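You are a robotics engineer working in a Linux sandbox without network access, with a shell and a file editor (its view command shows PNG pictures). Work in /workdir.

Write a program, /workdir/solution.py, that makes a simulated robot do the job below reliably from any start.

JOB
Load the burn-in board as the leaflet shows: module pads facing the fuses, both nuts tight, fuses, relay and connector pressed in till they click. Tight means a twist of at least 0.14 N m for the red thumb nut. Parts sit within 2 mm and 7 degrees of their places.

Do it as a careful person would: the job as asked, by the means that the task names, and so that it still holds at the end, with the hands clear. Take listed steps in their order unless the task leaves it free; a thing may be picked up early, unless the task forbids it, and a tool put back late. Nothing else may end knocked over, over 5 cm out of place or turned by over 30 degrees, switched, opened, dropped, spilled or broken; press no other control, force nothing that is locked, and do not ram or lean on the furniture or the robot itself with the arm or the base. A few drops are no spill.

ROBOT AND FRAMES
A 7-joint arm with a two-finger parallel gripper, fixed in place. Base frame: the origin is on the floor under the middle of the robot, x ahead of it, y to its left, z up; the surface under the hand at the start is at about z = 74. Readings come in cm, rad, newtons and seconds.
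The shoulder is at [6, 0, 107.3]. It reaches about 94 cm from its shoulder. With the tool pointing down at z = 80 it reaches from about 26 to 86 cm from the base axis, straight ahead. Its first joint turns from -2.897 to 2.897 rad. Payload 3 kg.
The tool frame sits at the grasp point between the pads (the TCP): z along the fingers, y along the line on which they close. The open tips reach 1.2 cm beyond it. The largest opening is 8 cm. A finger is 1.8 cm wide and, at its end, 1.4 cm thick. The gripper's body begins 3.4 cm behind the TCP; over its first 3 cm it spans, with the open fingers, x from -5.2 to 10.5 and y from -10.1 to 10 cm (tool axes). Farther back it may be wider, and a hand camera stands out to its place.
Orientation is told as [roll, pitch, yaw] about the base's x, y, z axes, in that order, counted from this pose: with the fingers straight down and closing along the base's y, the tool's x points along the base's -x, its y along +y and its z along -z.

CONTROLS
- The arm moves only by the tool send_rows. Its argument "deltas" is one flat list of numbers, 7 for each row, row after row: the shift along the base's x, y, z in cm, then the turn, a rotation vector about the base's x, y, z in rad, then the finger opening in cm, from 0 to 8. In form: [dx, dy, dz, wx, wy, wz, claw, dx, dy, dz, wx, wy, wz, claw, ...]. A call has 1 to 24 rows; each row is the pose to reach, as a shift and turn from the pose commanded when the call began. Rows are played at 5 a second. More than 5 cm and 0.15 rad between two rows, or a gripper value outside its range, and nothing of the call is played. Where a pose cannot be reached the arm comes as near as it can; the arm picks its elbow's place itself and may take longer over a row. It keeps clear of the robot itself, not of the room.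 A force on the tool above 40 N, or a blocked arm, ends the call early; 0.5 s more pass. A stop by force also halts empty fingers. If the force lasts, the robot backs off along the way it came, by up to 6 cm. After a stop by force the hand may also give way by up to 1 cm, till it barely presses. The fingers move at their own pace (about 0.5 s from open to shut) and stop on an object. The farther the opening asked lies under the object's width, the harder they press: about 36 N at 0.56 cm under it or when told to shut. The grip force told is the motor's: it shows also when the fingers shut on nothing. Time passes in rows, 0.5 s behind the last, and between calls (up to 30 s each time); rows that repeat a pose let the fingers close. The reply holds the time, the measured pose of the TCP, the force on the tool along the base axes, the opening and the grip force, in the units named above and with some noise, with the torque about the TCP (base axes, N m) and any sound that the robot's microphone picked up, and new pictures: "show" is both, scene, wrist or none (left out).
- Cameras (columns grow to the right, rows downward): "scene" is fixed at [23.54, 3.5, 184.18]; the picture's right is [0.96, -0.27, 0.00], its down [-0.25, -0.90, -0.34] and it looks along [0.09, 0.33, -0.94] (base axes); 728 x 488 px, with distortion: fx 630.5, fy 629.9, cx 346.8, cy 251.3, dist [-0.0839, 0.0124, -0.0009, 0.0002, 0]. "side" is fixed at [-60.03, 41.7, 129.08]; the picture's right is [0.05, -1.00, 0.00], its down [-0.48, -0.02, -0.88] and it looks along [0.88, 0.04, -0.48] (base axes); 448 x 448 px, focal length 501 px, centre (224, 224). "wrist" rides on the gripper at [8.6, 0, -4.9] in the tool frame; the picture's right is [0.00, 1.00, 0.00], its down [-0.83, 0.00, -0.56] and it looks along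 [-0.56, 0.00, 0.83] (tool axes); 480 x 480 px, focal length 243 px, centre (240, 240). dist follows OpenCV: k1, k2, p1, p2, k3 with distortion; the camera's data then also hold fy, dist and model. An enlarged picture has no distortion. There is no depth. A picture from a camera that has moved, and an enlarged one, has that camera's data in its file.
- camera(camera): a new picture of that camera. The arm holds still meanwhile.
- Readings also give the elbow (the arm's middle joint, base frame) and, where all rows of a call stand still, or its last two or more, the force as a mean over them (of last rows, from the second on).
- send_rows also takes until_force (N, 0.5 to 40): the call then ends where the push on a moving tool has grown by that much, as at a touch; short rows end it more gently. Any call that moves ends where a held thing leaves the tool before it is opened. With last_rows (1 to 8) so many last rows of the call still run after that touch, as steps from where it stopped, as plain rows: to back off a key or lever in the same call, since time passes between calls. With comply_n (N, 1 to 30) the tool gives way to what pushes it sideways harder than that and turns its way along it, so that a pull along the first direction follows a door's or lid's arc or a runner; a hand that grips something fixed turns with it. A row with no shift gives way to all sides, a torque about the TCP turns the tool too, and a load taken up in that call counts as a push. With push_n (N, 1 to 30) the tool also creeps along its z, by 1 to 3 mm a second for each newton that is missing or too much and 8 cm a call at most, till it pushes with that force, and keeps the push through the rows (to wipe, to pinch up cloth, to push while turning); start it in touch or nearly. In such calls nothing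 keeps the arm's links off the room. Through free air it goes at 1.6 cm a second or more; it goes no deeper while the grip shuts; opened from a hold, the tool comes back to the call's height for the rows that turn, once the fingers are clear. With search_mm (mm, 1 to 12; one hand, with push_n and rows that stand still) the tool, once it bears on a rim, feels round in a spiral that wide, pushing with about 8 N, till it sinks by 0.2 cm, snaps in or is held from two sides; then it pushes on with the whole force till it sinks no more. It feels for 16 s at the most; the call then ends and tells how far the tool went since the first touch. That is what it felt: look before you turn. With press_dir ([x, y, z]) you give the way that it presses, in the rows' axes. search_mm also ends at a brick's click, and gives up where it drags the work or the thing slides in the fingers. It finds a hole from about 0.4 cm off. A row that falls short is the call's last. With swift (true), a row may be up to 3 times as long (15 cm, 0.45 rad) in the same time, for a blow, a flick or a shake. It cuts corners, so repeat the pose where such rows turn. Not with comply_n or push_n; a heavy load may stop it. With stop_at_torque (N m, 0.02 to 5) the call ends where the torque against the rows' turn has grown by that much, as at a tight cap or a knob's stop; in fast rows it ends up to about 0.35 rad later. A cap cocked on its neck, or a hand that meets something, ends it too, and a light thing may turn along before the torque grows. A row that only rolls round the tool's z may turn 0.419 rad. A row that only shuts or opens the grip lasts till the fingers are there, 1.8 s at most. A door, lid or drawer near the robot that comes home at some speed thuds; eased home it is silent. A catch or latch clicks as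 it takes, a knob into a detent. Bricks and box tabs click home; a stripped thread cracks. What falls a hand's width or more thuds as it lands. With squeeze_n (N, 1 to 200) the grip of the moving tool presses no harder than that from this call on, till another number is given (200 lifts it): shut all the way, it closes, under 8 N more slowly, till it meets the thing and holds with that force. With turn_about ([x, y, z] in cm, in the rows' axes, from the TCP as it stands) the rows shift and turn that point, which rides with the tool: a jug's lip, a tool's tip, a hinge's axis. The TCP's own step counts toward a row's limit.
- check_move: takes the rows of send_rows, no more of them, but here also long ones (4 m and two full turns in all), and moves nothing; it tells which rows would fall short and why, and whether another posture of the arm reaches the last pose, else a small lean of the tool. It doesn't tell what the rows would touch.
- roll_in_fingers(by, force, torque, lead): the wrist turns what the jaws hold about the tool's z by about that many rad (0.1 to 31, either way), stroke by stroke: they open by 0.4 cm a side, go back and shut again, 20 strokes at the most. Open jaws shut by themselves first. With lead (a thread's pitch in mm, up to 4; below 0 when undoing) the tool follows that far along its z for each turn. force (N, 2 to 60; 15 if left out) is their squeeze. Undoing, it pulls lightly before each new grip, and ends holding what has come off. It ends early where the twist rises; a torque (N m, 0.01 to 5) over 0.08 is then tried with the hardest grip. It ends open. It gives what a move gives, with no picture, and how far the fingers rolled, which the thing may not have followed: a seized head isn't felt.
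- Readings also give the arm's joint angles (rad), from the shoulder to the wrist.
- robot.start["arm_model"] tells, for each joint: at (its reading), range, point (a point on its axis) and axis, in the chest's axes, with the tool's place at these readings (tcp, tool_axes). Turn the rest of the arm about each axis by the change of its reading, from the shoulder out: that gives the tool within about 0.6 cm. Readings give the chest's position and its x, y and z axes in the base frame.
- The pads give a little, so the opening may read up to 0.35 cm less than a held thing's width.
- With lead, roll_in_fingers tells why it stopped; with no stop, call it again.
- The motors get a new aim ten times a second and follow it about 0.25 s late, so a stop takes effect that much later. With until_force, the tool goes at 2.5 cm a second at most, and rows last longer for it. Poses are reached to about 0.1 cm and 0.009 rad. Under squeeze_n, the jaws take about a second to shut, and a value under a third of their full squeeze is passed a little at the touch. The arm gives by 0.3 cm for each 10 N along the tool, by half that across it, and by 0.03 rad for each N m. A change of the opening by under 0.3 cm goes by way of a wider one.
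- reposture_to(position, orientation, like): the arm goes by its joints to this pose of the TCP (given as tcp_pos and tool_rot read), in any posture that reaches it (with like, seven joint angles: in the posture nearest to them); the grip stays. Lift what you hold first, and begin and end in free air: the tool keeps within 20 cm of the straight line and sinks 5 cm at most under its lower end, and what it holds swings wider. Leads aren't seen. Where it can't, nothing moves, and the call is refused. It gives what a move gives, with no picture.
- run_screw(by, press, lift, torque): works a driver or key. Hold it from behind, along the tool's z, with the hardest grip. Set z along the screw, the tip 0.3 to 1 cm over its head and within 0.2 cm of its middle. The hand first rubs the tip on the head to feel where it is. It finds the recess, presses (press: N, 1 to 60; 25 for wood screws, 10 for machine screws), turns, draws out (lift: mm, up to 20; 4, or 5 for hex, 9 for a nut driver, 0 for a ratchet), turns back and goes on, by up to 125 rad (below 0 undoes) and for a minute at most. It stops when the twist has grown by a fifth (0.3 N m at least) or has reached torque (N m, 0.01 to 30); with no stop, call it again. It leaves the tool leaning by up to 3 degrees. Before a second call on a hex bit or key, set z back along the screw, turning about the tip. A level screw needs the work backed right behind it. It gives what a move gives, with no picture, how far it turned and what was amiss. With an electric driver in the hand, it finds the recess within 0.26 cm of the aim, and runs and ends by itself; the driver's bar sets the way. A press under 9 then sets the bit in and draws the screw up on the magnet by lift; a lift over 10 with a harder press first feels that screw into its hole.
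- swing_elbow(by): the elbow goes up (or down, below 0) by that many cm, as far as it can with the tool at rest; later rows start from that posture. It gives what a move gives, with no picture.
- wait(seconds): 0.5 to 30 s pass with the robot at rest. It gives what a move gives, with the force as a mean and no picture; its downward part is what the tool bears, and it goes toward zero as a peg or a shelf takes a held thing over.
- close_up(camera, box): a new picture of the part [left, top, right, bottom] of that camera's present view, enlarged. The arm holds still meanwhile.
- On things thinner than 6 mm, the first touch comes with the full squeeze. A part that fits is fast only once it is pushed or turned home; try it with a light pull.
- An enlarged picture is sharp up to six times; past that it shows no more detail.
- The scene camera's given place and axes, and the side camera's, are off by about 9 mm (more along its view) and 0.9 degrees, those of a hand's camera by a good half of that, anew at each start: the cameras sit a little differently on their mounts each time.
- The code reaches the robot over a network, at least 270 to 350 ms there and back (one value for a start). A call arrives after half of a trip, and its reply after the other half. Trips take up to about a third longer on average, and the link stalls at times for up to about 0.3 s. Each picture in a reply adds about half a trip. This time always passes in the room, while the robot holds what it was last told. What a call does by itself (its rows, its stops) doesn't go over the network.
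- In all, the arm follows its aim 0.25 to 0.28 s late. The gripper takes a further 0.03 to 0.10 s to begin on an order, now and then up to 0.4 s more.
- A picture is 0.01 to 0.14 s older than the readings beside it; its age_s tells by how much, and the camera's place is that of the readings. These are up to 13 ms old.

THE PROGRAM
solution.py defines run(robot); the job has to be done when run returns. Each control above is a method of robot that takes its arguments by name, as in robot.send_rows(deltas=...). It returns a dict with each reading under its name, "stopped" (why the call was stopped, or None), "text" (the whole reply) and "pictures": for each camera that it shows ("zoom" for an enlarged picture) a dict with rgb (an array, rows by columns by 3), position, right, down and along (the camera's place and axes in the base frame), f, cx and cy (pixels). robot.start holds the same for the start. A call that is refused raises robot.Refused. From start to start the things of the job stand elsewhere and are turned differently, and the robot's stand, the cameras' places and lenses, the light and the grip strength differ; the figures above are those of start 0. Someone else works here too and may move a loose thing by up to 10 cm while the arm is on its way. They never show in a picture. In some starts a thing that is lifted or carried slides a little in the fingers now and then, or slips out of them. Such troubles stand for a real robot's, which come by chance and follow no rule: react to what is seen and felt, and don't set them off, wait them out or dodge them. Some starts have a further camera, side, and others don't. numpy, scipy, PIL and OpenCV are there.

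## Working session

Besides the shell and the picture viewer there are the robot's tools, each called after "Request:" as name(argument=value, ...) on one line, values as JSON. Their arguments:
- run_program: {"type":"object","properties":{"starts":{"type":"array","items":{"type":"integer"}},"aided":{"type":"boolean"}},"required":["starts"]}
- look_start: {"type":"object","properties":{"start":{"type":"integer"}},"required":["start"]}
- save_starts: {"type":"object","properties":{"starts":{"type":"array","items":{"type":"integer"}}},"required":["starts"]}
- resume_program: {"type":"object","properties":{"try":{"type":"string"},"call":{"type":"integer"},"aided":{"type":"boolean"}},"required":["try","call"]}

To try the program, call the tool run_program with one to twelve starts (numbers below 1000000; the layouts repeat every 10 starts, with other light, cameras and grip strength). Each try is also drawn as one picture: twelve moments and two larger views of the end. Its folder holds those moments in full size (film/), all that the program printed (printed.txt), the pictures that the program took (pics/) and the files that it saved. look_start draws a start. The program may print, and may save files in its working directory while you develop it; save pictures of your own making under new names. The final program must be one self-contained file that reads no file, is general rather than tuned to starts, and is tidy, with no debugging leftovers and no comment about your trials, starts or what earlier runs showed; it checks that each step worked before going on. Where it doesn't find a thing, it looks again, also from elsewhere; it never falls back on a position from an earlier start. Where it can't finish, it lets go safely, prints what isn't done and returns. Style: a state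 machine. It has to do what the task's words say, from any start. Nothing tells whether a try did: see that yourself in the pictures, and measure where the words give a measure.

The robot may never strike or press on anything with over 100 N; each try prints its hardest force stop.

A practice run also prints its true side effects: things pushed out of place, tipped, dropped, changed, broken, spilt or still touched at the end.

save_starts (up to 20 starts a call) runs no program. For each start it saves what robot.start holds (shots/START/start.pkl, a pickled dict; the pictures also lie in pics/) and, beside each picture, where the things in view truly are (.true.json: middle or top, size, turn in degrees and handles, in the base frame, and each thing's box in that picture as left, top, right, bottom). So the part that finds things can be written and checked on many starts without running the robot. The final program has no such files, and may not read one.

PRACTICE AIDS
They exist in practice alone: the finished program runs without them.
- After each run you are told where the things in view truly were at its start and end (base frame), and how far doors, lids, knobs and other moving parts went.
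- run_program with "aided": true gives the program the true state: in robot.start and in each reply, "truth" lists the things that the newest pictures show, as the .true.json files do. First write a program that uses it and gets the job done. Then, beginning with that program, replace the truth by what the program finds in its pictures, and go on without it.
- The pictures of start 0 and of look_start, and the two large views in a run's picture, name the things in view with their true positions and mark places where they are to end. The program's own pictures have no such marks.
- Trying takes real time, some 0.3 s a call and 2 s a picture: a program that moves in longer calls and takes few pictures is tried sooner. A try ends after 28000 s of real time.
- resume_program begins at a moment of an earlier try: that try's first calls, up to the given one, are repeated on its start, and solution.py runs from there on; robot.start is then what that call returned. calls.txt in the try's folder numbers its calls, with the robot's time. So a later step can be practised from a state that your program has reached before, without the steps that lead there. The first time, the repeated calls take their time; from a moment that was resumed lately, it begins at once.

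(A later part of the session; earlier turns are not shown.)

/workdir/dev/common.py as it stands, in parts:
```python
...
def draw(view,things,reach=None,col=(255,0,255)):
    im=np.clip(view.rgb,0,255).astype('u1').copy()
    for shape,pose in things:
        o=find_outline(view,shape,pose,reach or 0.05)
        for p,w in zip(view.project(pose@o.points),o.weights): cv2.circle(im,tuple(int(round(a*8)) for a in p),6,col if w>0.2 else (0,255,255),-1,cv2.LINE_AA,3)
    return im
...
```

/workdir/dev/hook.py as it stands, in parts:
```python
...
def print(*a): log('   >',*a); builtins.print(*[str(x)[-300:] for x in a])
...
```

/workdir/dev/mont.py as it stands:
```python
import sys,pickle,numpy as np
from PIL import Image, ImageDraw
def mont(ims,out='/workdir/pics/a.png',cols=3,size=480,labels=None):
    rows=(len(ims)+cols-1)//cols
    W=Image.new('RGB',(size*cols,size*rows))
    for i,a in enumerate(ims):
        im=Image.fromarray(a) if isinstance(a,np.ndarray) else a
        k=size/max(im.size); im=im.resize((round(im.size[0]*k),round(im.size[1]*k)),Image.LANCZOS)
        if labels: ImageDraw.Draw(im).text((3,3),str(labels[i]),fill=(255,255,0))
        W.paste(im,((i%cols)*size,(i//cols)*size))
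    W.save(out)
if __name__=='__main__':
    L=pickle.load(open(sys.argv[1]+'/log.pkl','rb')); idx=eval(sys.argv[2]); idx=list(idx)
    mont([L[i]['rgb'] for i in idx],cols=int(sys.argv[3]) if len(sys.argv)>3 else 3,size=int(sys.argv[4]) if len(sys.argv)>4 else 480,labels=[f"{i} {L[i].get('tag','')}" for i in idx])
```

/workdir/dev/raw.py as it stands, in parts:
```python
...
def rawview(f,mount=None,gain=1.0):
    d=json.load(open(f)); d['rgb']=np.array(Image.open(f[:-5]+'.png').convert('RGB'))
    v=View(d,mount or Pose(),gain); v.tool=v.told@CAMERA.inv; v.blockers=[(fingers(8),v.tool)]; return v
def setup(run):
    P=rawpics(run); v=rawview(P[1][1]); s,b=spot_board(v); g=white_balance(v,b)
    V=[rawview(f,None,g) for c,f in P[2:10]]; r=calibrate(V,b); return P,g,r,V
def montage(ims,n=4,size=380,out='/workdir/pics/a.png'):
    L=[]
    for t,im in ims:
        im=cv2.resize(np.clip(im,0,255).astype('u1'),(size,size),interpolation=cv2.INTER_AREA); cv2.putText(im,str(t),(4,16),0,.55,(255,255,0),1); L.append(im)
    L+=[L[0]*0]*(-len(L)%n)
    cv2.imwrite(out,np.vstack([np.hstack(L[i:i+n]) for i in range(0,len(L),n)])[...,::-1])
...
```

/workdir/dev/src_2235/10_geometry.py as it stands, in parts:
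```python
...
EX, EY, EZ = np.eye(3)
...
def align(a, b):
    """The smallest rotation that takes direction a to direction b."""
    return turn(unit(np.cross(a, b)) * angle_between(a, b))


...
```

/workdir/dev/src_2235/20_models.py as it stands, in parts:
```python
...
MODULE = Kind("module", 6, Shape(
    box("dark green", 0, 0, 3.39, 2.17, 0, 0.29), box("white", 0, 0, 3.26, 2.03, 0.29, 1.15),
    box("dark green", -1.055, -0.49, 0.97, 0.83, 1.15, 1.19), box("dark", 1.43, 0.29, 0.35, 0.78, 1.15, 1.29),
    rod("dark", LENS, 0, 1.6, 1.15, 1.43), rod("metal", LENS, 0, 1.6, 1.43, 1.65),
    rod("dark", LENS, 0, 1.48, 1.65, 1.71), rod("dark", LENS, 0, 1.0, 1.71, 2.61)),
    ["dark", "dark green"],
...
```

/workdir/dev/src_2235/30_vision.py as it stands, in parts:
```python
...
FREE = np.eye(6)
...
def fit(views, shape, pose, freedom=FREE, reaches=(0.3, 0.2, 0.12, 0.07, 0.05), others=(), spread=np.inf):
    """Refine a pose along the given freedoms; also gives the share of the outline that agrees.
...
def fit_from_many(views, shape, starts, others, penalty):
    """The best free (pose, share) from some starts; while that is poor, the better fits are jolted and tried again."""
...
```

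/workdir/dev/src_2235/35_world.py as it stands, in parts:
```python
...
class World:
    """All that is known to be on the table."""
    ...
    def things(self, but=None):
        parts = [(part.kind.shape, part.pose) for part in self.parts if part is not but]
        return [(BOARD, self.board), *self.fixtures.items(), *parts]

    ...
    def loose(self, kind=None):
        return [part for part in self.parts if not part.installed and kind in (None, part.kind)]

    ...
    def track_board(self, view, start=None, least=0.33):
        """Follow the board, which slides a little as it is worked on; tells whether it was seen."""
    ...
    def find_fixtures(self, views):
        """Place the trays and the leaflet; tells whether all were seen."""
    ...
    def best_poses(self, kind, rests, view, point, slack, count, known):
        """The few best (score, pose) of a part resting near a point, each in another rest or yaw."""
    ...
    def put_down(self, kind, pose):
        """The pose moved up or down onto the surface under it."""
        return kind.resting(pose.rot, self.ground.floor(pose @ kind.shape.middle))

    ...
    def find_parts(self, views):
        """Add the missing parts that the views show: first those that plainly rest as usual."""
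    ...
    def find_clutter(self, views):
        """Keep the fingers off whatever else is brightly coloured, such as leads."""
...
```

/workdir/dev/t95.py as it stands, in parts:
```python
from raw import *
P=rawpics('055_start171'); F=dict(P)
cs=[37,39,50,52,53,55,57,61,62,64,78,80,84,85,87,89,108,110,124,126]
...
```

View /workdir/pics/a.png

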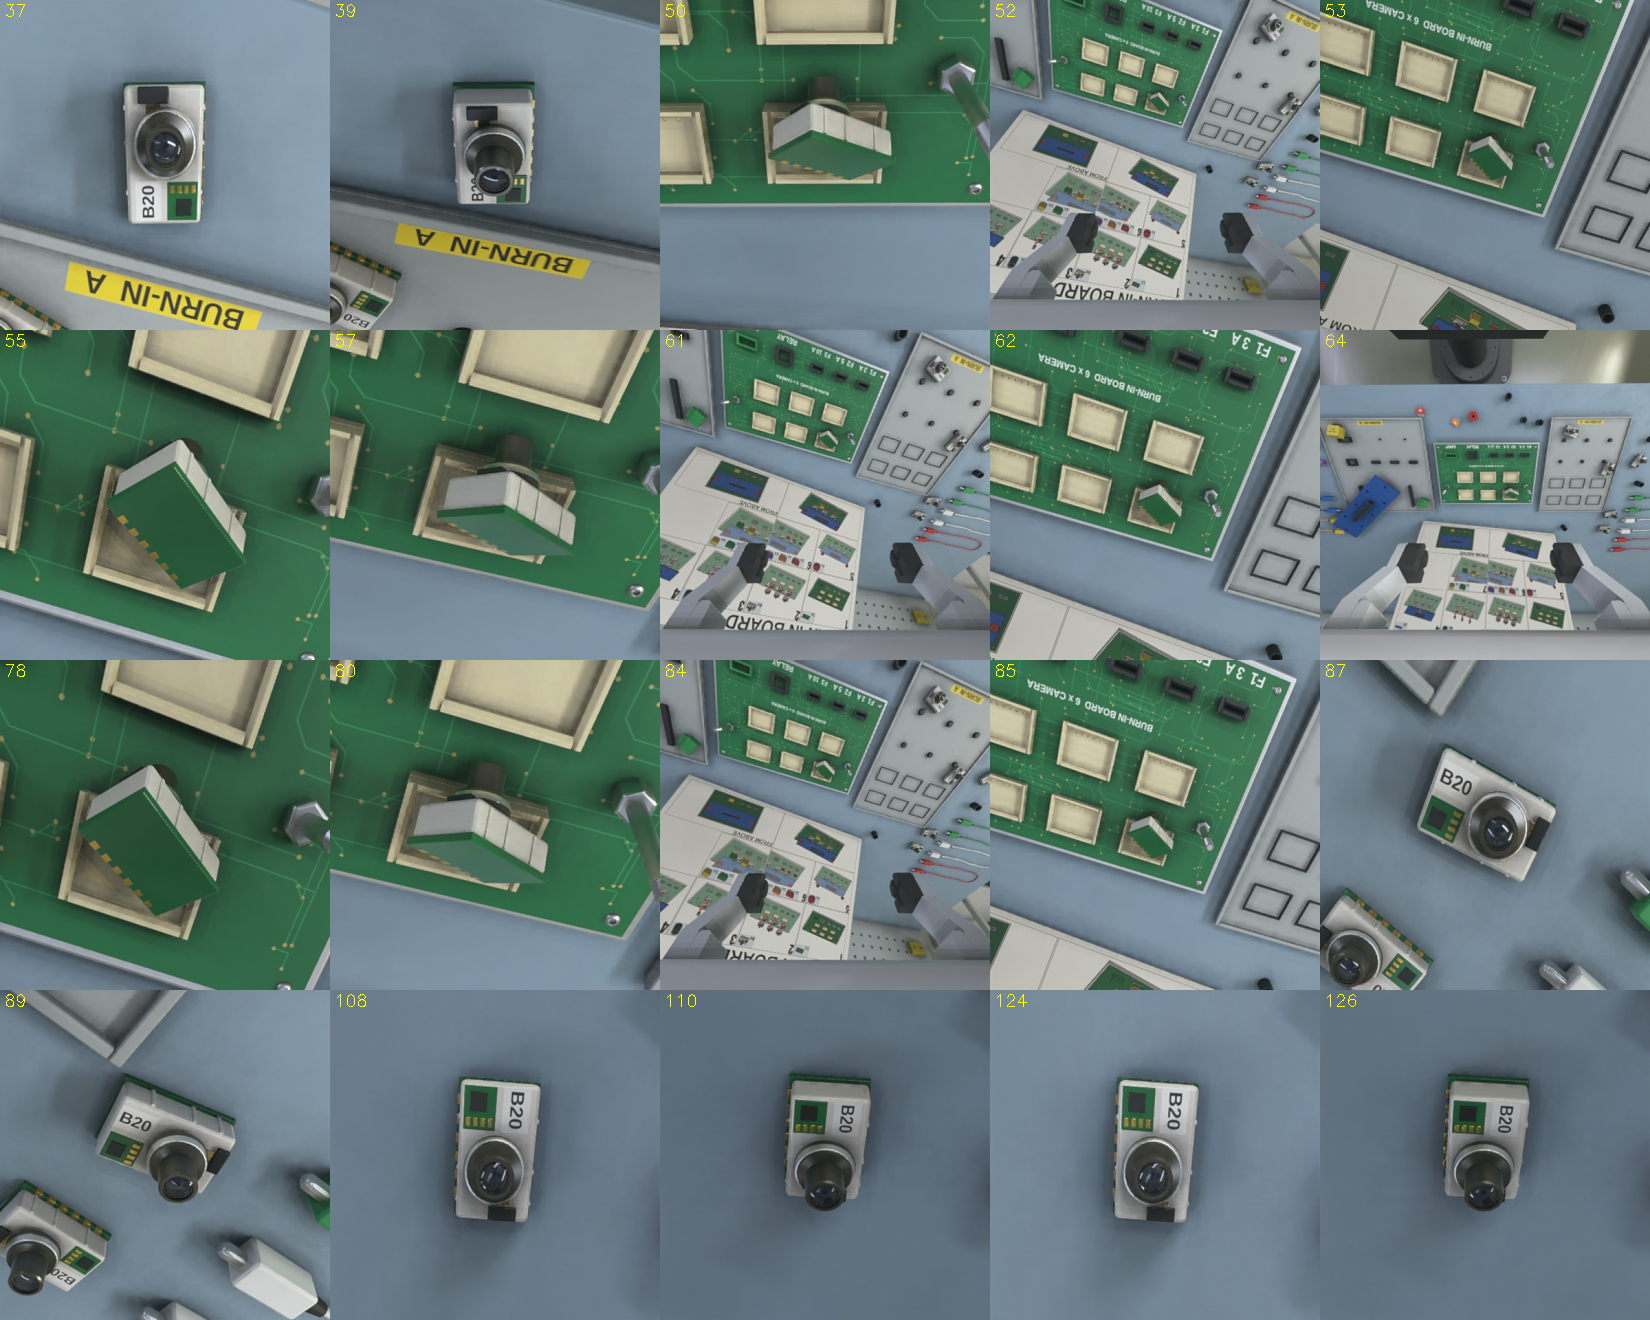

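```bash
cd /workdir; grep -n "^def \|^class " src/30_vision*; sed -n '/^def fit(/,/^def calibrate/p' src/30_vision*; sed -n '/^class Kind/,/^[A-Z]* = /p' src/20_models*; grep -n "^MODULE" -B3 -A22 src/20_models*
```

```text
10:class Colours:
41:class View:
97:def find_outline(view, shape, pose, reach, others=()):
147:def misfit(view, outline, pose, camera=None):
153:def solve(residuals, weights, softness, home, springs):
171:def fit(views, shape, pose, freedom=FREE, reaches=(0.3, 0.2, 0.12, 0.07, 0.05), others=(), spread=np.inf):
198:def fit_from_many(views, shape, starts, others, penalty):
218:class Plan:
273:def search(view, shape, guesses, slack, known=()):
308:def blobs(plan, colour):
321:def spot_board(view):
331:def calibrate(views, board):
def fit(views, shape, pose, freedom=FREE, reaches=(0.3, 0.2, 0.12, 0.07, 0.05), others=(), spread=np.inf):
    """Refine a pose along the given freedoms; also gives the share of the outline that agrees.

    `spread` tells how far off the pose is likely to be along each; it settles what the views leave open.
    """
    share, home = 0.0, np.zeros(len(freedom))
    springs = (OUTLINE_ERROR / (home + spread)) ** 2
    for reach in reaches:
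        outlines = [find_outline(view, shape, pose, reach, others) for view in views]
        weights = np.concatenate([outline.weights for outline in outlines])
        if weights.sum() < 8:
            return pose, 0.0

        spin = np.r_[0, 0, 0, pose.rot[:, 2]] * shape.round
        moves = freedom - np.outer(freedom @ spin, spin)

        def residuals(x, start=pose, moves=moves, outlines=outlines):
            moved = start.nudged(x @ moves)
            return np.concatenate([misfit(view, line, moved) for view, line in zip(views, outlines)])

        x = solve(residuals, weights, reach / 3, home, springs * weights.sum())
        slack = max(0.035, 1.2 / min(view.scale(pose.pos) for view in views))
        share = float(np.mean((np.abs(residuals(x)) < slack) & (weights > 0.2)))
        pose, home = pose.nudged(x @ moves), home - x
    return pose, share


def fit_from_many(views, shape, starts, others, penalty):
    """The best free (pose, share) from some starts; while that is poor, the better fits are jolted and tried again."""
    def refined(start):
        return fit(views, shape, start, FREE, (0.6, 0.4, 0.25, 0.15, 0.1), others)

    def merit(result):
        return result[1] - penalty(result[0])

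    fits = sorted(map(refined, starts), key=merit, reverse=True)
    for number, jolt in enumerate(np.random.default_rng(0).normal(size=(24, 6))):
        if fits[0][1] > 0.65:
            break
        rank = number % min(3, len(fits))
        pose = fits[rank][0]
        pose = pose.swung(turn(jolt[3:] * 0.4 / shape.radius), pose @ shape.middle).shifted(jolt[:3] * 0.25)
        fits[rank] = max(fits[rank], refined(pose), key=merit)
        fits.sort(key=merit, reverse=True)
    return fits[0]


class Plan:
    """A picture redrawn as seen from above on a level plane, `half` cm to each side of a point.

    The colours that the `known` things account for are left out of its maps; without `labels`,
    those of the trays' labels are kept, since a part may stand on one.
    """

    def __init__(self, view, middle, half, density, known=(), labels=True):
        self.eye, self.middle, self.density = view.pose.pos, np.asarray(middle, float), density
        self.radius = int(half * density)
        steps = np.arange(-self.radius, self.radius + 1) / density
        self.points = self.middle + np.stack([*np.meshgrid(steps, steps), np.zeros((len(steps),) * 2)], -1)
        pixels = view.project(self.points)
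        self.seen = view.shows(pixels)
        self.colours = Colours(view.sample(pixels))
        self.taken = [(None if shape is LEAFLET else piece.colour, hull) for shape, pose in known
                      if np.linalg.norm((pose @ shape.middle - self.middle)[:2]) < 1.5 * half + shape.radius + 4
                      for piece, hull in zip(shape.pieces, self.hulls(shape, pose, self.radius))
                      if labels or piece is not LABEL]
        self.taken += [(None, hull) for thing in view.blockers for hull in self.hulls(*thing, self.radius)]

    def free(self, *colours):
        """Where no known thing of these colours is in view."""
        taken = np.zeros(self.seen.shape, np.uint8)
        for own, hull in self.taken:
            if own in colours or own == "cream":  # the sockets hide the board under them
                cv2.fillConvexPoly(taken, hull, int(own in colours), shift=3)
        return cv2.dilate(taken, np.ones((2 * round(0.12 * self.density) + 1,) * 2, np.uint8)) == 0

    def map(self, colour):
        like = self.colours.like(colour) * (self.seen & self.free(None, colour, *ALIKE.get(colour, ())))
        if colour == "green" and not self.free("board").all():
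            # Before the board, a green part shows only by being lighter than that.
            value = cv2.morphologyEx(self.colours.value, cv2.MORPH_OPEN, np.ones((round(0.25 * self.density),) * 2))
            total, weight = (cv2.GaussianBlur(image, None, 2 * self.density) for image in (like * value, like))
            like = like * np.maximum(self.free("board"), ramp(value * weight / (total + 1), 1.03, 1.15))
        return like

    def hulls(self, shape, pose, radius):
        """The outlines of a thing's pieces, in eighths of a cell, where the middle is at `radius`."""
        rays = pose @ shape.points - self.eye
        flat = self.eye + rays * (self.middle[2] - self.eye[2]) / np.minimum(rays[:, 2:], -1e-2)
        cells = np.round(((flat - self.middle)[:, :2] * self.density + radius) * 8).astype(np.int32)
        return [cv2.convexHull(corners) for corners in np.split(cells, shape.splits)]

    def paint(self, shape, pose, radius):
        """The colour numbers (from 1) that a thing shows within `radius` cells of the middle."""
        labels = np.zeros((2 * radius + 1,) * 2, np.uint8)
        from_below = (pose.inv @ self.eye)[2] < shape.middle[2]
        hulls = list(zip(shape.pieces, self.hulls(shape, pose, radius)))
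        for piece, hull in sorted(hulls, key=lambda item: item[0].low, reverse=bool(from_below)):
            cv2.fillConvexPoly(labels, hull, shape.colours.index(piece.colour) + 1 if piece.colour else 0, shift=3)
        return labels


def search(view, shape, guesses, slack, known=()):
    """Slide each guessed pose by up to `slack` cm till its colours match; (score, pose), best first."""
    middle = guesses[0] @ shape.middle
    density = float(np.clip(24 / shape.radius, 3, 14))
    slant = np.linalg.norm(middle - view.pose.pos) / (view.pose.pos[2] - middle[2])
    radius = int((shape.radius * np.clip(slant, 1, 2) * 1.1 + 0.4) * density)
    plan = Plan(view, middle, radius / density + slack, density, known, labels=False)
    size, shifts = cv2.getOptimalDFTSize(2 * plan.radius + 1), 2 * (plan.radius - radius) + 1

    def spectrum(image):
        return cv2.dft(cv2.copyMakeBorder(image.astype(np.float32), 0, size - len(image), 0, size - len(image), 0))

    maps = [spectrum(plan.map(colour)) for colour in shape.colours]
    margin = np.ones((2 * max(2, round(0.22 * density)) + 1,) * 2, np.uint8)
    found = []
    for guess in guesses:
        labels = plan.paint(shape, guess, radius)
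        total, weights = np.zeros((size, size), np.float32), 1e-6
        for number, seen in enumerate(maps, 1):
            inside = (labels == number).astype(np.uint8)
            count = cv2.countNonZero(inside)
            if count >= 8:
                around = cv2.dilate(inside, margin) - inside
                template = (inside / count - around / max(cv2.countNonZero(around), 1)) * count ** 0.5
                total += cv2.mulSpectrums(seen, spectrum(template), 0, conjB=True)
                weights += count ** 0.5
        scores = cv2.idft(total, flags=cv2.DFT_REAL_OUTPUT | cv2.DFT_SCALE)[:shifts, :shifts] / weights
        _, score, _, cell = cv2.minMaxLoc(scores)
        found.append((score, guess.shifted(np.r_[(np.array(cell) + radius - plan.radius) / density, 0])))
    return sorted(found, key=lambda item: -item[0])


Patch = namedtuple("Patch", "middle area size yaw")


def blobs(plan, colour):
    """The patches of a colour, largest first."""
    mask = (cv2.GaussianBlur(plan.map(colour), None, 0.15 * plan.density) > 0.4).astype(np.uint8)
    thin = 2 * round(0.2 * plan.density) + 1
    mask = cv2.morphologyEx(mask, cv2.MORPH_OPEN, cv2.getStructuringElement(cv2.MORPH_ELLIPSE, (thin, thin)))
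    patches = []
    for contour in cv2.findContours(mask, cv2.RETR_EXTERNAL, cv2.CHAIN_APPROX_SIMPLE)[0]:
        middle, size, angle = cv2.minAreaRect(contour)
        patches.append(Patch(plan.middle + np.r_[(np.array(middle) - plan.radius) / plan.density, 0],
                             cv2.contourArea(contour) / plan.density ** 2, np.array(size) / plan.density, angle * DEG))
    return sorted(patches, key=lambda patch: -patch.area)


def spot_board(view):
    """The best (score, pose) for the board in a wide picture."""
    below = np.r_[np.clip(view.at_height(view.centre, TABLE_GUESS)[:2], -60, 60), TABLE_GUESS + BOARD_HEIGHT]
    best = (0.0, None)
    for patch in [patch for patch in blobs(Plan(view, below, 90, 3), "green") if 60 < patch.area < 700][:2]:
        guesses = [flat_pose(*patch.middle, yaw) for yaw in np.arange(0, 360, 5) * DEG]
        best = max(best, search(view, BOARD, guesses, 6)[0], key=lambda item: item[0])
    return best


def calibrate(views, board):
class Kind:
    """A kind of part: how it looks, how it can lie and how it can be held.

    `cues` are the colours that give it away, `downs` its directions that can point down when it
    rests (the usual one first), `symmetry` how often in a turn it looks the same, `max_lean` the
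    most that the hand may lean when it sets the part in, `contrast` how well it usually stands out,
    `clearance` the room to leave under the finger tips, `sway` how far it may lean when it is let go.
    `spare_holds` serve only to bring it to a better place.  A `reversible` part may go in either way up.
    """

    def __init__(self, name, count, shape, cues, downs, holds, symmetry,
                 max_lean=20, contrast=0.8, clearance=0.2, sway=20, spare_holds=(), reversible=False):
        self.name, self.count, self.shape, self.cues = name, count, shape, cues
        self.holds, self.spare_holds = tuple(holds), tuple(spare_holds)
        self.max_lean, self.contrast, self.clearance, self.sway = max_lean * DEG, contrast, clearance, sway * DEG
        self.round = shape.round
        self.spins = [Pose(rot=turn(EZ * 2 * np.pi * step / symmetry)) for step in range(symmetry)]
        self.flip = Pose(2 * shape.middle, turn(EX * np.pi))
        self.symmetries = self.spins + [spin @ self.flip for spin in self.spins if reversible]
        self.points = shape.surface(0.5)
        self.rests = [align(np.array(down, float), -EZ) if down[2] < 1 else self.flip.rot for down in downs]

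    def resting(self, rot, point):
        """The pose, turned as rot, that rests on a point with its middle over it."""
        middle = rot @ self.shape.middle
        return Pose(point - np.r_[middle[:2], (self.shape.points @ rot[2]).min()], rot)

    def swayed(self, pose, rot):
        """A resting pose tipped over by a rotation, so that it still touches the same surface."""
        point = np.r_[(pose @ self.shape.middle)[:2], (pose @ self.shape.points)[:, 2].min()]
        return self.resting(rot @ pose.rot, point)

    def yaws(self, rest, step):
        """The yaws that make a difference to the part in a rest."""
        upright = abs(rest[2, 2]) > 0.99
        span = 2 * np.pi / len(self.spins) if upright else np.pi if self.round else 2 * np.pi
        return [0.0] if upright and self.round else np.arange(0, span - 0.01, step)

    def squared(self, pose, along, up=EZ):
        """A round part's pose with its z toward `up` and its x level, and `along` if the part stands on end."""
        if not self.round:
            return pose
        axis = pose.rot[:, 2] * np.copysign(1, pose.rot[:, 2] @ up)
        level = unit(np.cross(EZ, axis) if abs(axis[2]) < 0.98 else along - axis * (axis @ along))
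        rot = np.c_[level, np.cross(axis, level), axis]
        return Pose(pose @ self.shape.middle - rot @ self.shape.middle, rot)

    def rough_holds(self, pose):
        """Level holds from corner to corner: good enough to lift the part out of a tight spot."""
        holds, points = [], self.shape.surface(0.15)
        for yaw in np.arange(0, 180, 15) * DEG:
            axes = pose.rot.T @ turn(EZ * yaw)
            local = points @ axes
            ends = [local[side * local[:, 0] > (side * local[:, 0]).max() - 0.1] for side in (-1, 1)]
            askew = np.abs(ends[1].mean(0) - ends[0].mean(0))[1:]
            if askew.max() < 1.1:
                lower = min((end[:, 2] for end in ends), key=np.mean)
                centre = axes @ np.r_[(ends[0].mean(0) + ends[1].mean(0))[:2] / 2, lower.mean()]
                size = np.array([np.ptp(local[:, 0]), askew[0] + 0.1, np.ptp(lower) + 0.05])
                holds.append(Hold(0, centre, size, 2.3 + askew.sum(), axes, give=size[0] / 2, squeeze=SOFT_GRIP))
        return tuple(holds)

    def difference(self, a, b):
        """How far two poses lie apart, in cm and rad, for all that can be seen of the part."""
        shift = np.linalg.norm(a @ self.shape.middle - b @ self.shape.middle)
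        if self.round:
            return shift, float(np.arccos(min(abs(a.rot[:, 2] @ b.rot[:, 2]), 1)))
        return shift, min(np.linalg.norm((a @ same).step_to(b)[3:]) for same in self.symmetries)


def block(low, high, size_x, size_y, cost_x=0.0, cost_y=0.0):
    """The holds across a block; a cost of None leaves one out."""
    centre, size = EZ * (low + high) / 2, np.array([size_x, size_y, high - low])
    return [Hold(axis, centre, size, cost) for axis, cost in enumerate((cost_x, cost_y)) if cost is not None]


def barrel(low, high, diameter, x=0.0, step=30, **options):
    """The holds across a cylinder."""
    centre, size = np.array([x, 0, (low + high) / 2]), np.array([diameter, 0.5, high - low])
    return [Hold(0, centre, size, axes=turn(EZ * yaw), **options) for yaw in np.arange(0, 180, step) * DEG]


def end_to_end(length, size_x, size_y, **options):
    """The hold between a part's foot and its top."""
    return Hold(2, EZ * length / 2, np.array([size_x, size_y, length]), 2.0, **options)


ANY_FACE = [-EZ, EY, EX, EZ]


def fuse(colour):
    shape = Shape(box("metal", 0, 0, 1.43, 0.2, 0, 0.64), box(colour, 0, 0, 1.89, 0.46, 0.64, 1.88))
    return Kind(f"{colour} fuse", 1, shape, [colour], [EY, EX, EZ], block(0.64, 1.88, 1.89, 0.46), 2,
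                contrast=0.6, clearance=0.06, sway=35, spare_holds=[end_to_end(1.88, 1.43, 0.4, squeeze=SOFT_GRIP)])


MODULE = Kind("module", 6, Shape(
175-                contrast=0.6, clearance=0.06, sway=35, spare_holds=[end_to_end(1.88, 1.43, 0.4, squeeze=SOFT_GRIP)])
176-
177-
178:MODULE = Kind("module", 6, Shape(
179-    box("dark green", 0, 0, 3.39, 2.17, 0, 0.29), box("white", 0, 0, 3.26, 2.03, 0.29, 1.15),
180-    box("dark green", -1.055, -0.49, 0.97, 0.83, 1.15, 1.19), box("dark", 1.43, 0.29, 0.35, 0.78, 1.15, 1.29),
181-    rod("dark", LENS, 0, 1.6, 1.15, 1.43), rod("metal", LENS, 0, 1.6, 1.43, 1.65),
182-    rod("dark", LENS, 0, 1.48, 1.65, 1.71), rod("dark", LENS, 0, 1.0, 1.71, 2.61)),
183-    ["dark", "dark green"],
184-    [-EZ, (0, 1, 0.08), (0, -1, 0.08), (1, 0, 0.08), (-1, 0, 0.08), (-0.7, 0, 0.7), (0.88, 0, 0.48)],
185-    block(0.29, 1.15, 3.26, 2.03, cost_x=0.6), 1, max_lean=30, contrast=0.3, clearance=0.15,
186-    spare_holds=barrel(1.75, 2.6, 1.0, LENS, 15, cost=3.0, lift=0.85))
187-HOOD = Kind("hood", 6, Shape(rod("black", 0, 0, 1.5, 0, 1.78)),
188-            ["black"], [-EZ, EY], barrel(0, 1.78, 1.5), 12,
189-            contrast=0.64, spare_holds=[end_to_end(1.78, 1.1, 1.1)], reversible=True)
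190-PLATE = Kind("plate", 1, Shape(
191-    box("blue", 0, 0, 24, 7.8, 0, 0.5), box("black", 0, 0, 8.9, 1.28, 0.5, 2.15),
192-    *[rod("black", x, y, 0.76, 0.49, 0.501) for x in (-6.2, 0, 6.2) for y in (-2.6, 2.6)],
193-    *[rod("black", x, 0, 0.68, 0.49, 0.501) for x in (-10.8, 10.8)]),
194-    ["blue"], [-EZ], block(1.5, 2.15, 8.9, 1.28, cost_x=None), 2, contrast=0.6)
195-NUT = Kind("nut", 2, Shape(rod("red", 0, 0, 2.21, 0.075, 1.35), rod("red", 0, 0, 2.06, 0, 1.425),
196-                           rod("metal", 0, 0, 0.67, -0.001, 1.426)),
197-           ["red"], [-EZ, EY, EZ], barrel(0, 1.4, 2.2), 12, spare_holds=[end_to_end(1.42, 1.6, 1.6)])
198-FUSES = {colour: fuse(colour) for colour in FUSE_HOLDERS}
199-RELAY = Kind("relay", 1, Shape(box("black", 0, 0, 1.55, 1.05, 0, 0.73), box("yellow", 0, 0, 2.54, 1.92, 0.73, 3.19)),
200-             ["yellow"], ANY_FACE, block(0.73, 3.19, 2.54, 1.92), 2, sway=6)
```

```bash
cd /workdir; cat dev/t89.py; cat dev/common.py; sed -n '/^def search/,/^def [a-z_]*(/p' src/30_vision*
```

```text
# regression of locate on the inspects of runs: compare with the pose that the run went on with
from st import *
import time
n=0
for run in sys.argv[1:]:
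    E=entries(run); P=list(pics(run,['inspect'],False))
    for a,b in zip(P,P[1:]):
        if not(0<b[0][1]-a[0][1]<=4 and b[0][2]==a[0][2]+1): continue
        nxt=[e for e in E if e[0]=='state' and e[1]>=b[0][1]][0]
        if nxt[1]!=b[0][1]: continue
        old=revive(nxt,False).part; j=b[1]; j.world.ground=j.world.lay_ground(); p=j.part
        ok=j.world.locate(p,[a[2],b[2]]); d=p.kind.difference(p.pose,old.pose); n+=1
        if ok!=(nxt[3]!='recover') or ok and (d[0]>.04 or d[1]>.03): print(run,b[0][1],p.kind.name,nxt[3],ok,np.round(d,2),(j.world.board.inv@p.middle).round(2),(j.world.board.inv@old.middle).round(2))
print(n)
import sys,pickle,glob,numpy as np,cv2
sys.path.insert(0,'/workdir/dev')
from mont import mont
for _f in sorted(glob.glob('/workdir/src/*.py')): exec(compile(open(_f).read(),_f,'exec'),globals())
np.set_printoptions(precision=3,suppress=True,linewidth=160)
def draw(view,things,reach=None,col=(255,0,255)):
    im=np.clip(view.rgb,0,255).astype('u1').copy()
    for shape,pose in things:
        o=find_outline(view,shape,pose,reach or 0.05)
        for p,w in zip(view.project(pose@o.points),o.weights): cv2.circle(im,tuple(int(round(a*8)) for a in p),6,col if w>0.2 else (0,255,255),-1,cv2.LINE_AA,3)
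    return im
def pfit(views_poses,make,params,free,reaches=(0.3,0.2,0.1,0.07,0.05,0.05),freedom=LEVEL):
    """views_poses: list of [views,pose]; fits named params and poses"""
    params=dict(params); nf=len(freedom)
    for reach in reaches:
        shape=make(**params)
        O=[[find_outline(v,shape,p,reach) for v in vs] for vs,p in views_poses]
        w=np.concatenate([o.weights for os in O for o in os])
        def res(x):
            s=make(**{**params,**{k:params[k]+x[i] for i,k in enumerate(free)}}); out=[]
            for j,((vs,p),os) in enumerate(zip(views_poses,O)):
                q=p.nudged(x[len(free)+nf*j:len(free)+nf*j+nf]@freedom)
                out+=[misfit(v,o._replace(points=s.on_edges(o.edges,o.fractions)),q) for v,o in zip(vs,os)]
            return np.concatenate(out)
        z=np.zeros(len(free)+nf*len(views_poses)); x=solve(res,w,reach/3,z,z); r=res(x)
        for i,k in enumerate(free): params[k]+=x[i]
        for j,vp in enumerate(views_poses): vp[1]=vp[1].nudged(x[len(free)+nf*j:len(free)+nf*j+nf]@freedom)
    print({k:round(float(params[k]),3) for k in free},'med',np.median(abs(r[w>.2])).round(4),'share',np.mean((abs(r)<.035)&(w>.2)).round(2),[(p.pos,round(heading(p.rot[:,0])/DEG,2)) for _,p in views_poses][:3])
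    return params
import inspect
def defaults(f): return {k:v.default for k,v in inspect.signature(f).parameters.items()}

def load(run):
    D=pickle.load(open(glob.glob(f'/workdir/runs/{run}*/log.pkl')[0],'rb')); V=[]
    mount=Pose(*D['mount'])
    import json
    J=[json.load(open(f)) for f in sorted(glob.glob(f'/workdir/runs/{run}*/pics/*.json')) if '/000_' not in f]
    for c,j in zip(D['L'],J):
        if len(J)==len(D['L']): c['told']=(j['position'],Rotation.from_matrix(np.array([j['right'],j['down'],j['along']]).T).as_matrix())
        R=c['told'][1]; v=View(dict(rgb=c['rgb'],right=R[:,0],down=R[:,1],along=R[:,2],position=c['told'][0],f=c['f'],cx=c['c'][0]+.5,cy=c['c'][1]+.5),mount)
        v.tag=c['tag']; v.tool=Pose(*c['tool']); v.width=c['width']; v.blockers=[(fingers(c['width']),v.tool)]; V.append(v)
    B=Pose(*D['board'])
    if run in RUNS.values():
        import os
        f=f'/workdir/dev/cal_{run}.pkl'
        if not os.path.exists(f):
            m,b=calibrate([v for v in V if v.tag=='cal'],B); pickle.dump((m.pos,m.rot,b.pos,b.rot),open(f,'wb'))
        a=pickle.load(open(f,'rb')); mount=Pose(*a[:2]); B=Pose(*a[2:])
        for v in V: v.pose=v.told@mount
        pl=Plan(V[0],B@(0,-1,-1.42),20,3); q=B.inv@pl.points; m=pl.seen&(np.abs(q[...,1]+1)>11)&(np.abs(q[...,1]+1)<17)&(np.abs(q[...,0])<14)
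        g=TABLE_COLOUR/np.median(V[0].sample(V[0].project(pl.points))[m],0)
        for v in V: v.rgb=(v.rgb*g).astype('f4')
    return V,B,mount,D
RUNS={s:('009' if s in(2,3) else '010')+f'_start{s}' for s in range(10)}
def true_board(B):
    yaw=round(heading(B.rot[:,0])/(np.pi/4))*np.pi/4; R=turn(EZ*yaw); p=R@np.round(R.T@B.pos); return flat_pose(p[0],p[1],75.42,yaw)

def world(s):
    V,B,M,D=load(RUNS[s]); W=World(B); d=pickle.load(open(f'/workdir/dev/world{s}.pkl','rb'))
    W.fixtures={f[0]:Pose(*p) for f,p in zip(FIXTURES,d['fix'])}; W.ground=Terrain(W.table,[(BOARD,B),*W.fixtures.items()])
    W.parts=[Part(KINDS[k],Pose(p,r)) for k,p,r in d['parts']]; W.clutter=[(Shape(Piece(*c)),Pose(p,r)) for c,p,r in d['clutter']]
    return W,V
def truth(s):
    import json
    T={}
    for f in glob.glob(f'/workdir/shots/{s}/pics/*true.json')+glob.glob(f'/workdir/shots/{s+10}/pics/*true.json'):
        for t in json.load(open(f))['things']: T[tuple(t['centre'])]=t
    return list(T.values())
def crop(v,things,point,half=2.6,size=240,reach=.12,others=()):
    u=v.project(point); h=half*v.scale(point); k=size/(2*h)
    im=np.clip(cv2.warpAffine(v.rgb,np.array([[k,0,size/2-k*u[0]],[0,k,size/2-k*u[1]]]),(size,size),flags=cv2.INTER_CUBIC),0,255).astype('u1')
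    for sh,p in things:
        o=find_outline(v,sh,p,reach,others)
        if not len(o.points): continue
        for q,w,r in zip((v.project(p@o.points)-u)*k+size/2,o.weights,misfit(v,o,p)): cv2.circle(im,tuple(int(round(a*8)) for a in q),9,(255,0,255) if w>.2 and abs(r)<max(.035,1.2/v.scale(point)) else (0,255,255),-1,cv2.LINE_AA,3)
    return im
def search(view, shape, guesses, slack, known=()):
    """Slide each guessed pose by up to `slack` cm till its colours match; (score, pose), best first."""
    middle = guesses[0] @ shape.middle
    density = float(np.clip(24 / shape.radius, 3, 14))
    slant = np.linalg.norm(middle - view.pose.pos) / (view.pose.pos[2] - middle[2])
    radius = int((shape.radius * np.clip(slant, 1, 2) * 1.1 + 0.4) * density)
    plan = Plan(view, middle, radius / density + slack, density, known, labels=False)
    size, shifts = cv2.getOptimalDFTSize(2 * plan.radius + 1), 2 * (plan.radius - radius) + 1

    def spectrum(image):
        return cv2.dft(cv2.copyMakeBorder(image.astype(np.float32), 0, size - len(image), 0, size - len(image), 0))

    maps = [spectrum(plan.map(colour)) for colour in shape.colours]
    margin = np.ones((2 * max(2, round(0.22 * density)) + 1,) * 2, np.uint8)
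    found = []
    for guess in guesses:
        labels = plan.paint(shape, guess, radius)
        total, weights = np.zeros((size, size), np.float32), 1e-6
        for number, seen in enumerate(maps, 1):
            inside = (labels == number).astype(np.uint8)
            count = cv2.countNonZero(inside)
            if count >= 8:
                around = cv2.dilate(inside, margin) - inside
                template = (inside / count - around / max(cv2.countNonZero(around), 1)) * count ** 0.5
                total += cv2.mulSpectrums(seen, spectrum(template), 0, conjB=True)
                weights += count ** 0.5
        scores = cv2.idft(total, flags=cv2.DFT_REAL_OUTPUT | cv2.DFT_SCALE)[:shifts, :shifts] / weights
        _, score, _, cell = cv2.minMaxLoc(scores)
        found.append((score, guess.shifted(np.r_[(np.array(cell) + radius - plan.radius) / density, 0])))
    return sorted(found, key=lambda item: -item[0])


Patch = namedtuple("Patch", "middle area size yaw")


def blobs(plan, colour):
```

```bash
cd /workdir/dev; export PYTHONPATH=$PYTHONPATH:.; cat > t96.py <<'E'
from raw import *
import time
P,g,r,V=setup('055_start171'); F=dict(P); mount,board=r
view=lambda c: rawview(F[c],mount,g)
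W=World(board); first=[c for c,f in P[10:21]]
vs=[view(c) for c in first]; W.find_fixtures(vs); W.find_parts(vs); W.find_clutter(vs)
lost=min(W.loose(MODULE),key=lambda p:np.linalg.norm(p.middle-(30.7,32.5,75.3))); W.parts.remove(lost)
W.track_board(view(50)); W.find_parts([view(52),view(53)])
p=min(W.loose(MODULE),key=lambda p:np.linalg.norm(p.middle-(52,14.9,76.7))); print(p.middle,p.pose.rot[2])
p0=p.pose
def ball(n):
    k=np.arange(n)+.5; z=1-2*k/n; a=k*2.39996
    return np.c_[np.sqrt(1-z*z)*np.cos(a),np.sqrt(1-z*z)*np.sin(a),z]
ims=[]
for a,b in((55,57),(78,80)):
    views=[view(a),view(b)]; others=W.things(but=p)
    t=time.time(); G=W.best_poses(MODULE,MODULE.rests,views[0],p0@MODULE.shape.middle,2.5,4,others)
    pose,share=fit_from_many(views,MODULE.shape,[p0]+[W.put_down(MODULE,q) for _,q in G],others,lambda p:0)
    print('old',round(time.time()-t,1),share,pose@MODULE.shape.middle,pose.rot[2],[round(s,2) for s,_ in G])
    ims+=[('old',draw(v,[(MODULE.shape,pose)])) for v in views]
    t=time.time(); G=W.best_poses(MODULE,[align(d,-EZ) for d in ball(40)],views[0],p0@MODULE.shape.middle,2.5,16,others); print(time.time()-t)
    for s,q in G:
        q2,sh=fit(views,MODULE.shape,W.put_down(MODULE,q),FREE,(0.6,0.4,0.25,0.15,0.1),others); print(round(s,2),q.rot[2],round(sh,2),q2@MODULE.shape.middle,q2.rot[2])
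    t=time.time(); pose,share=fit_from_many(views,MODULE.shape,[W.put_down(MODULE,q) for _,q in G],others,lambda p:0)
    print('new',round(time.time()-t,1),share,pose@MODULE.shape.middle,pose.rot[2])
    ims+=[('new',draw(v,[(MODULE.shape,pose)])) for v in views]
montage(ims,4,400)
E
time python3 t96.py
```

```text
[52.096 14.305 77.091] [ 0.578 -0.241 -0.78 ]
old 4.0 0.366120218579235 [52.895 15.235 75.81 ] [ 0.527 -0.118 -0.842] [0.43, 0.42, 0.42, 0.4]
0.38491010665893555
0.6 [-0.555 -0.408 -0.725] 0.34 [51.943 14.669 78.082] [-0.502 -0.419 -0.757]
0.56 [-0.081 -0.207 -0.975] 0.19 [52.675 14.482 77.245] [ 0.304 -0.059 -0.951]
0.56 [-0.081 -0.207 -0.975] 0.22 [53.101 15.109 77.705] [-0.508 -0.323 -0.798]
0.56 [ 0.293 -0.483 -0.825] 0.26 [52.372 15.334 76.831] [ 0.195 -0.492 -0.848]
0.52 [ 0.341  0.168 -0.925] 0.2 [52.262 14.871 77.01 ] [-0.248 -0.356 -0.901]
0.52 [ 0.341  0.168 -0.925] 0.2 [52.5   15.069 77.139] [ 0.355 -0.131 -0.926]
0.51 [ 0.341  0.168 -0.925] 0.39 [52.127 14.868 76.803] [ 0.368  0.437 -0.82 ]
0.5 [-0.465  0.135 -0.875] 0.2 [52.106 14.632 77.433] [-0.494 -0.167 -0.853]
0.5 [-0.081 -0.207 -0.975] 0.57 [52.085 14.911 76.739] [-0.39  -0.468 -0.793]
0.49 [ 0.123  0.62  -0.775] 0.68 [52.083 14.925 76.697] [ 0.381  0.479 -0.791]
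0.48 [-0.081 -0.207 -0.975] 0.19 [52.274 14.658 77.182] [-0.24  -0.256 -0.936]
0.47 [-0.465  0.135 -0.875] 0.32 [53.223 14.227 77.442] [-0.274  0.299 -0.914]
0.47 [-0.555 -0.408 -0.725] 0.14 [52.723 15.353 77.805] [-0.716 -0.136 -0.685]
0.47 [-0.465  0.135 -0.875] 0.24 [52.516 15.505 77.68 ] [-0.729  0.322 -0.604]
0.46 [-0.465  0.135 -0.875] 0.13 [52.413 15.073 77.113] [-0.407  0.173 -0.897]
0.45 [ 0.123  0.62  -0.775] 0.14 [53.301 14.291 77.576] [-0.037  0.755 -0.654]
new 2.3 0.6835066864784547 [52.083 14.925 76.697] [ 0.381  0.479 -0.791]
old 4.2 0.30678466076696165 [52.108 14.303 76.638] [ 0.57  -0.269 -0.777] [0.41, 0.4, 0.38, 0.38]
0.37457966804504395
0.59 [-0.555 -0.408 -0.725] 0.58 [52.049 14.919 76.759] [-0.386 -0.483 -0.786]
0.57 [-0.081 -0.207 -0.975] 0.26 [53.104 14.973 77.771] [-0.356 -0.324 -0.876]
0.56 [-0.081 -0.207 -0.975] 0.16 [52.983 14.407 77.337] [ 0.171 -0.325 -0.93 ]
0.55 [ 0.293 -0.483 -0.825] 0.26 [52.32  15.32  76.948] [ 0.17  -0.502 -0.848]
0.53 [ 0.341  0.168 -0.925] 0.65 [52.057 14.895 76.751] [ 0.39   0.471 -0.791]
0.52 [-0.465  0.135 -0.875] 0.24 [52.148 14.578 77.277] [-0.507 -0.163 -0.846]
0.52 [ 0.341  0.168 -0.925] 0.22 [53.031 15.116 77.165] [ 0.51   0.131 -0.85 ]
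0.51 [ 0.341  0.168 -0.925] 0.11 [53.142 14.776 76.997] [ 0.254  0.287 -0.924]
0.5 [ 0.123  0.62  -0.775] 0.69 [52.055 14.903 76.737] [ 0.386  0.477 -0.79 ]
0.49 [-0.081 -0.207 -0.975] 0.59 [52.057 14.904 76.767] [-0.391 -0.473 -0.79 ]
0.48 [-0.081 -0.207 -0.975] 0.18 [52.179 14.62  77.278] [-0.243 -0.274 -0.931]
0.47 [-0.555 -0.408 -0.725] 0.17 [53.583 14.797 77.799] [-0.592 -0.665 -0.455]
0.46 [-0.465  0.135 -0.875] 0.18 [53.271 14.479 77.113] [-0.378  0.331 -0.865]
0.46 [ 0.293 -0.483 -0.825] 0.32 [53.539 14.284 76.986] [ 0.293 -0.724 -0.624]
0.46 [-0.465  0.135 -0.875] 0.22 [52.466 15.485 77.775] [-0.702  0.314 -0.639]
0.45 [ 0.341  0.168 -0.925] 0.28 [52.667 14.421 76.636] [ 0.161  0.275 -0.948]
new 2.2 0.6873156342182891 [52.055 14.903 76.737] [ 0.386  0.477 -0.79 ]
real	0m28.790s
user	0m27.924s
sys	0m0.326s
```

View /workdir/pics/a.png

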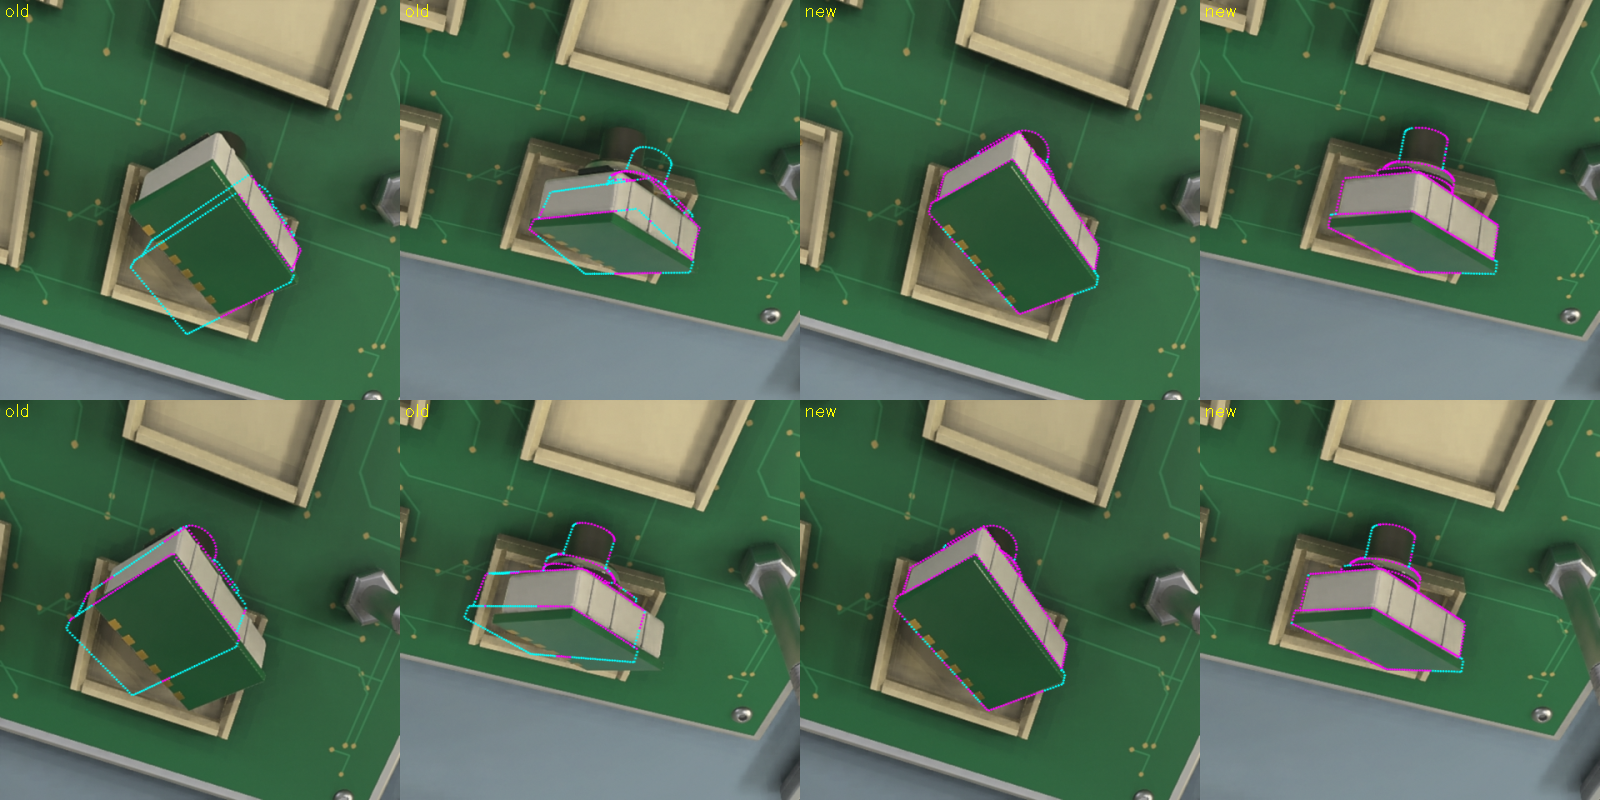

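```bash
cd /workdir; diff -r src dev/src_2235 && cmp solution.py dev/final_2235.py && echo unchanged; sed -n 1,40p src/10_geometry*
```

```text
unchanged
"""Load the burn-in board: modules, hoods, plate, nuts, fuses, relay and connector.

Lengths are in cm, angles in rad, forces in N.  The hand camera is calibrated on the board and
the fingers; every part is then found by fitting a small solid model to close-ups, checked in the
hand, set in by feel and checked in its place.  The job runs as a state machine (class Job).
"""
from collections import namedtuple
from contextlib import suppress
from functools import lru_cache
from itertools import product

import cv2
import numpy as np
from scipy.optimize import least_squares
from scipy.spatial.transform import Rotation

# ------------------------------------------------------------------------------------ geometry

EX, EY, EZ = np.eye(3)
DEG = np.pi / 180


def turn(vector):
    """The rotation matrix of a rotation vector."""
    return cv2.Rodrigues(np.asarray(vector, float))[0]


def turn_vector(rot):
    return Rotation.from_matrix(rot).as_rotvec()


def unit(vector):
    return vector / np.maximum(np.linalg.norm(vector, axis=-1, keepdims=True), 1e-9)


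def angle_between(a, b):
    return float(np.arccos(np.clip(unit(a) @ unit(b), -1, 1)))


def align(a, b):
```

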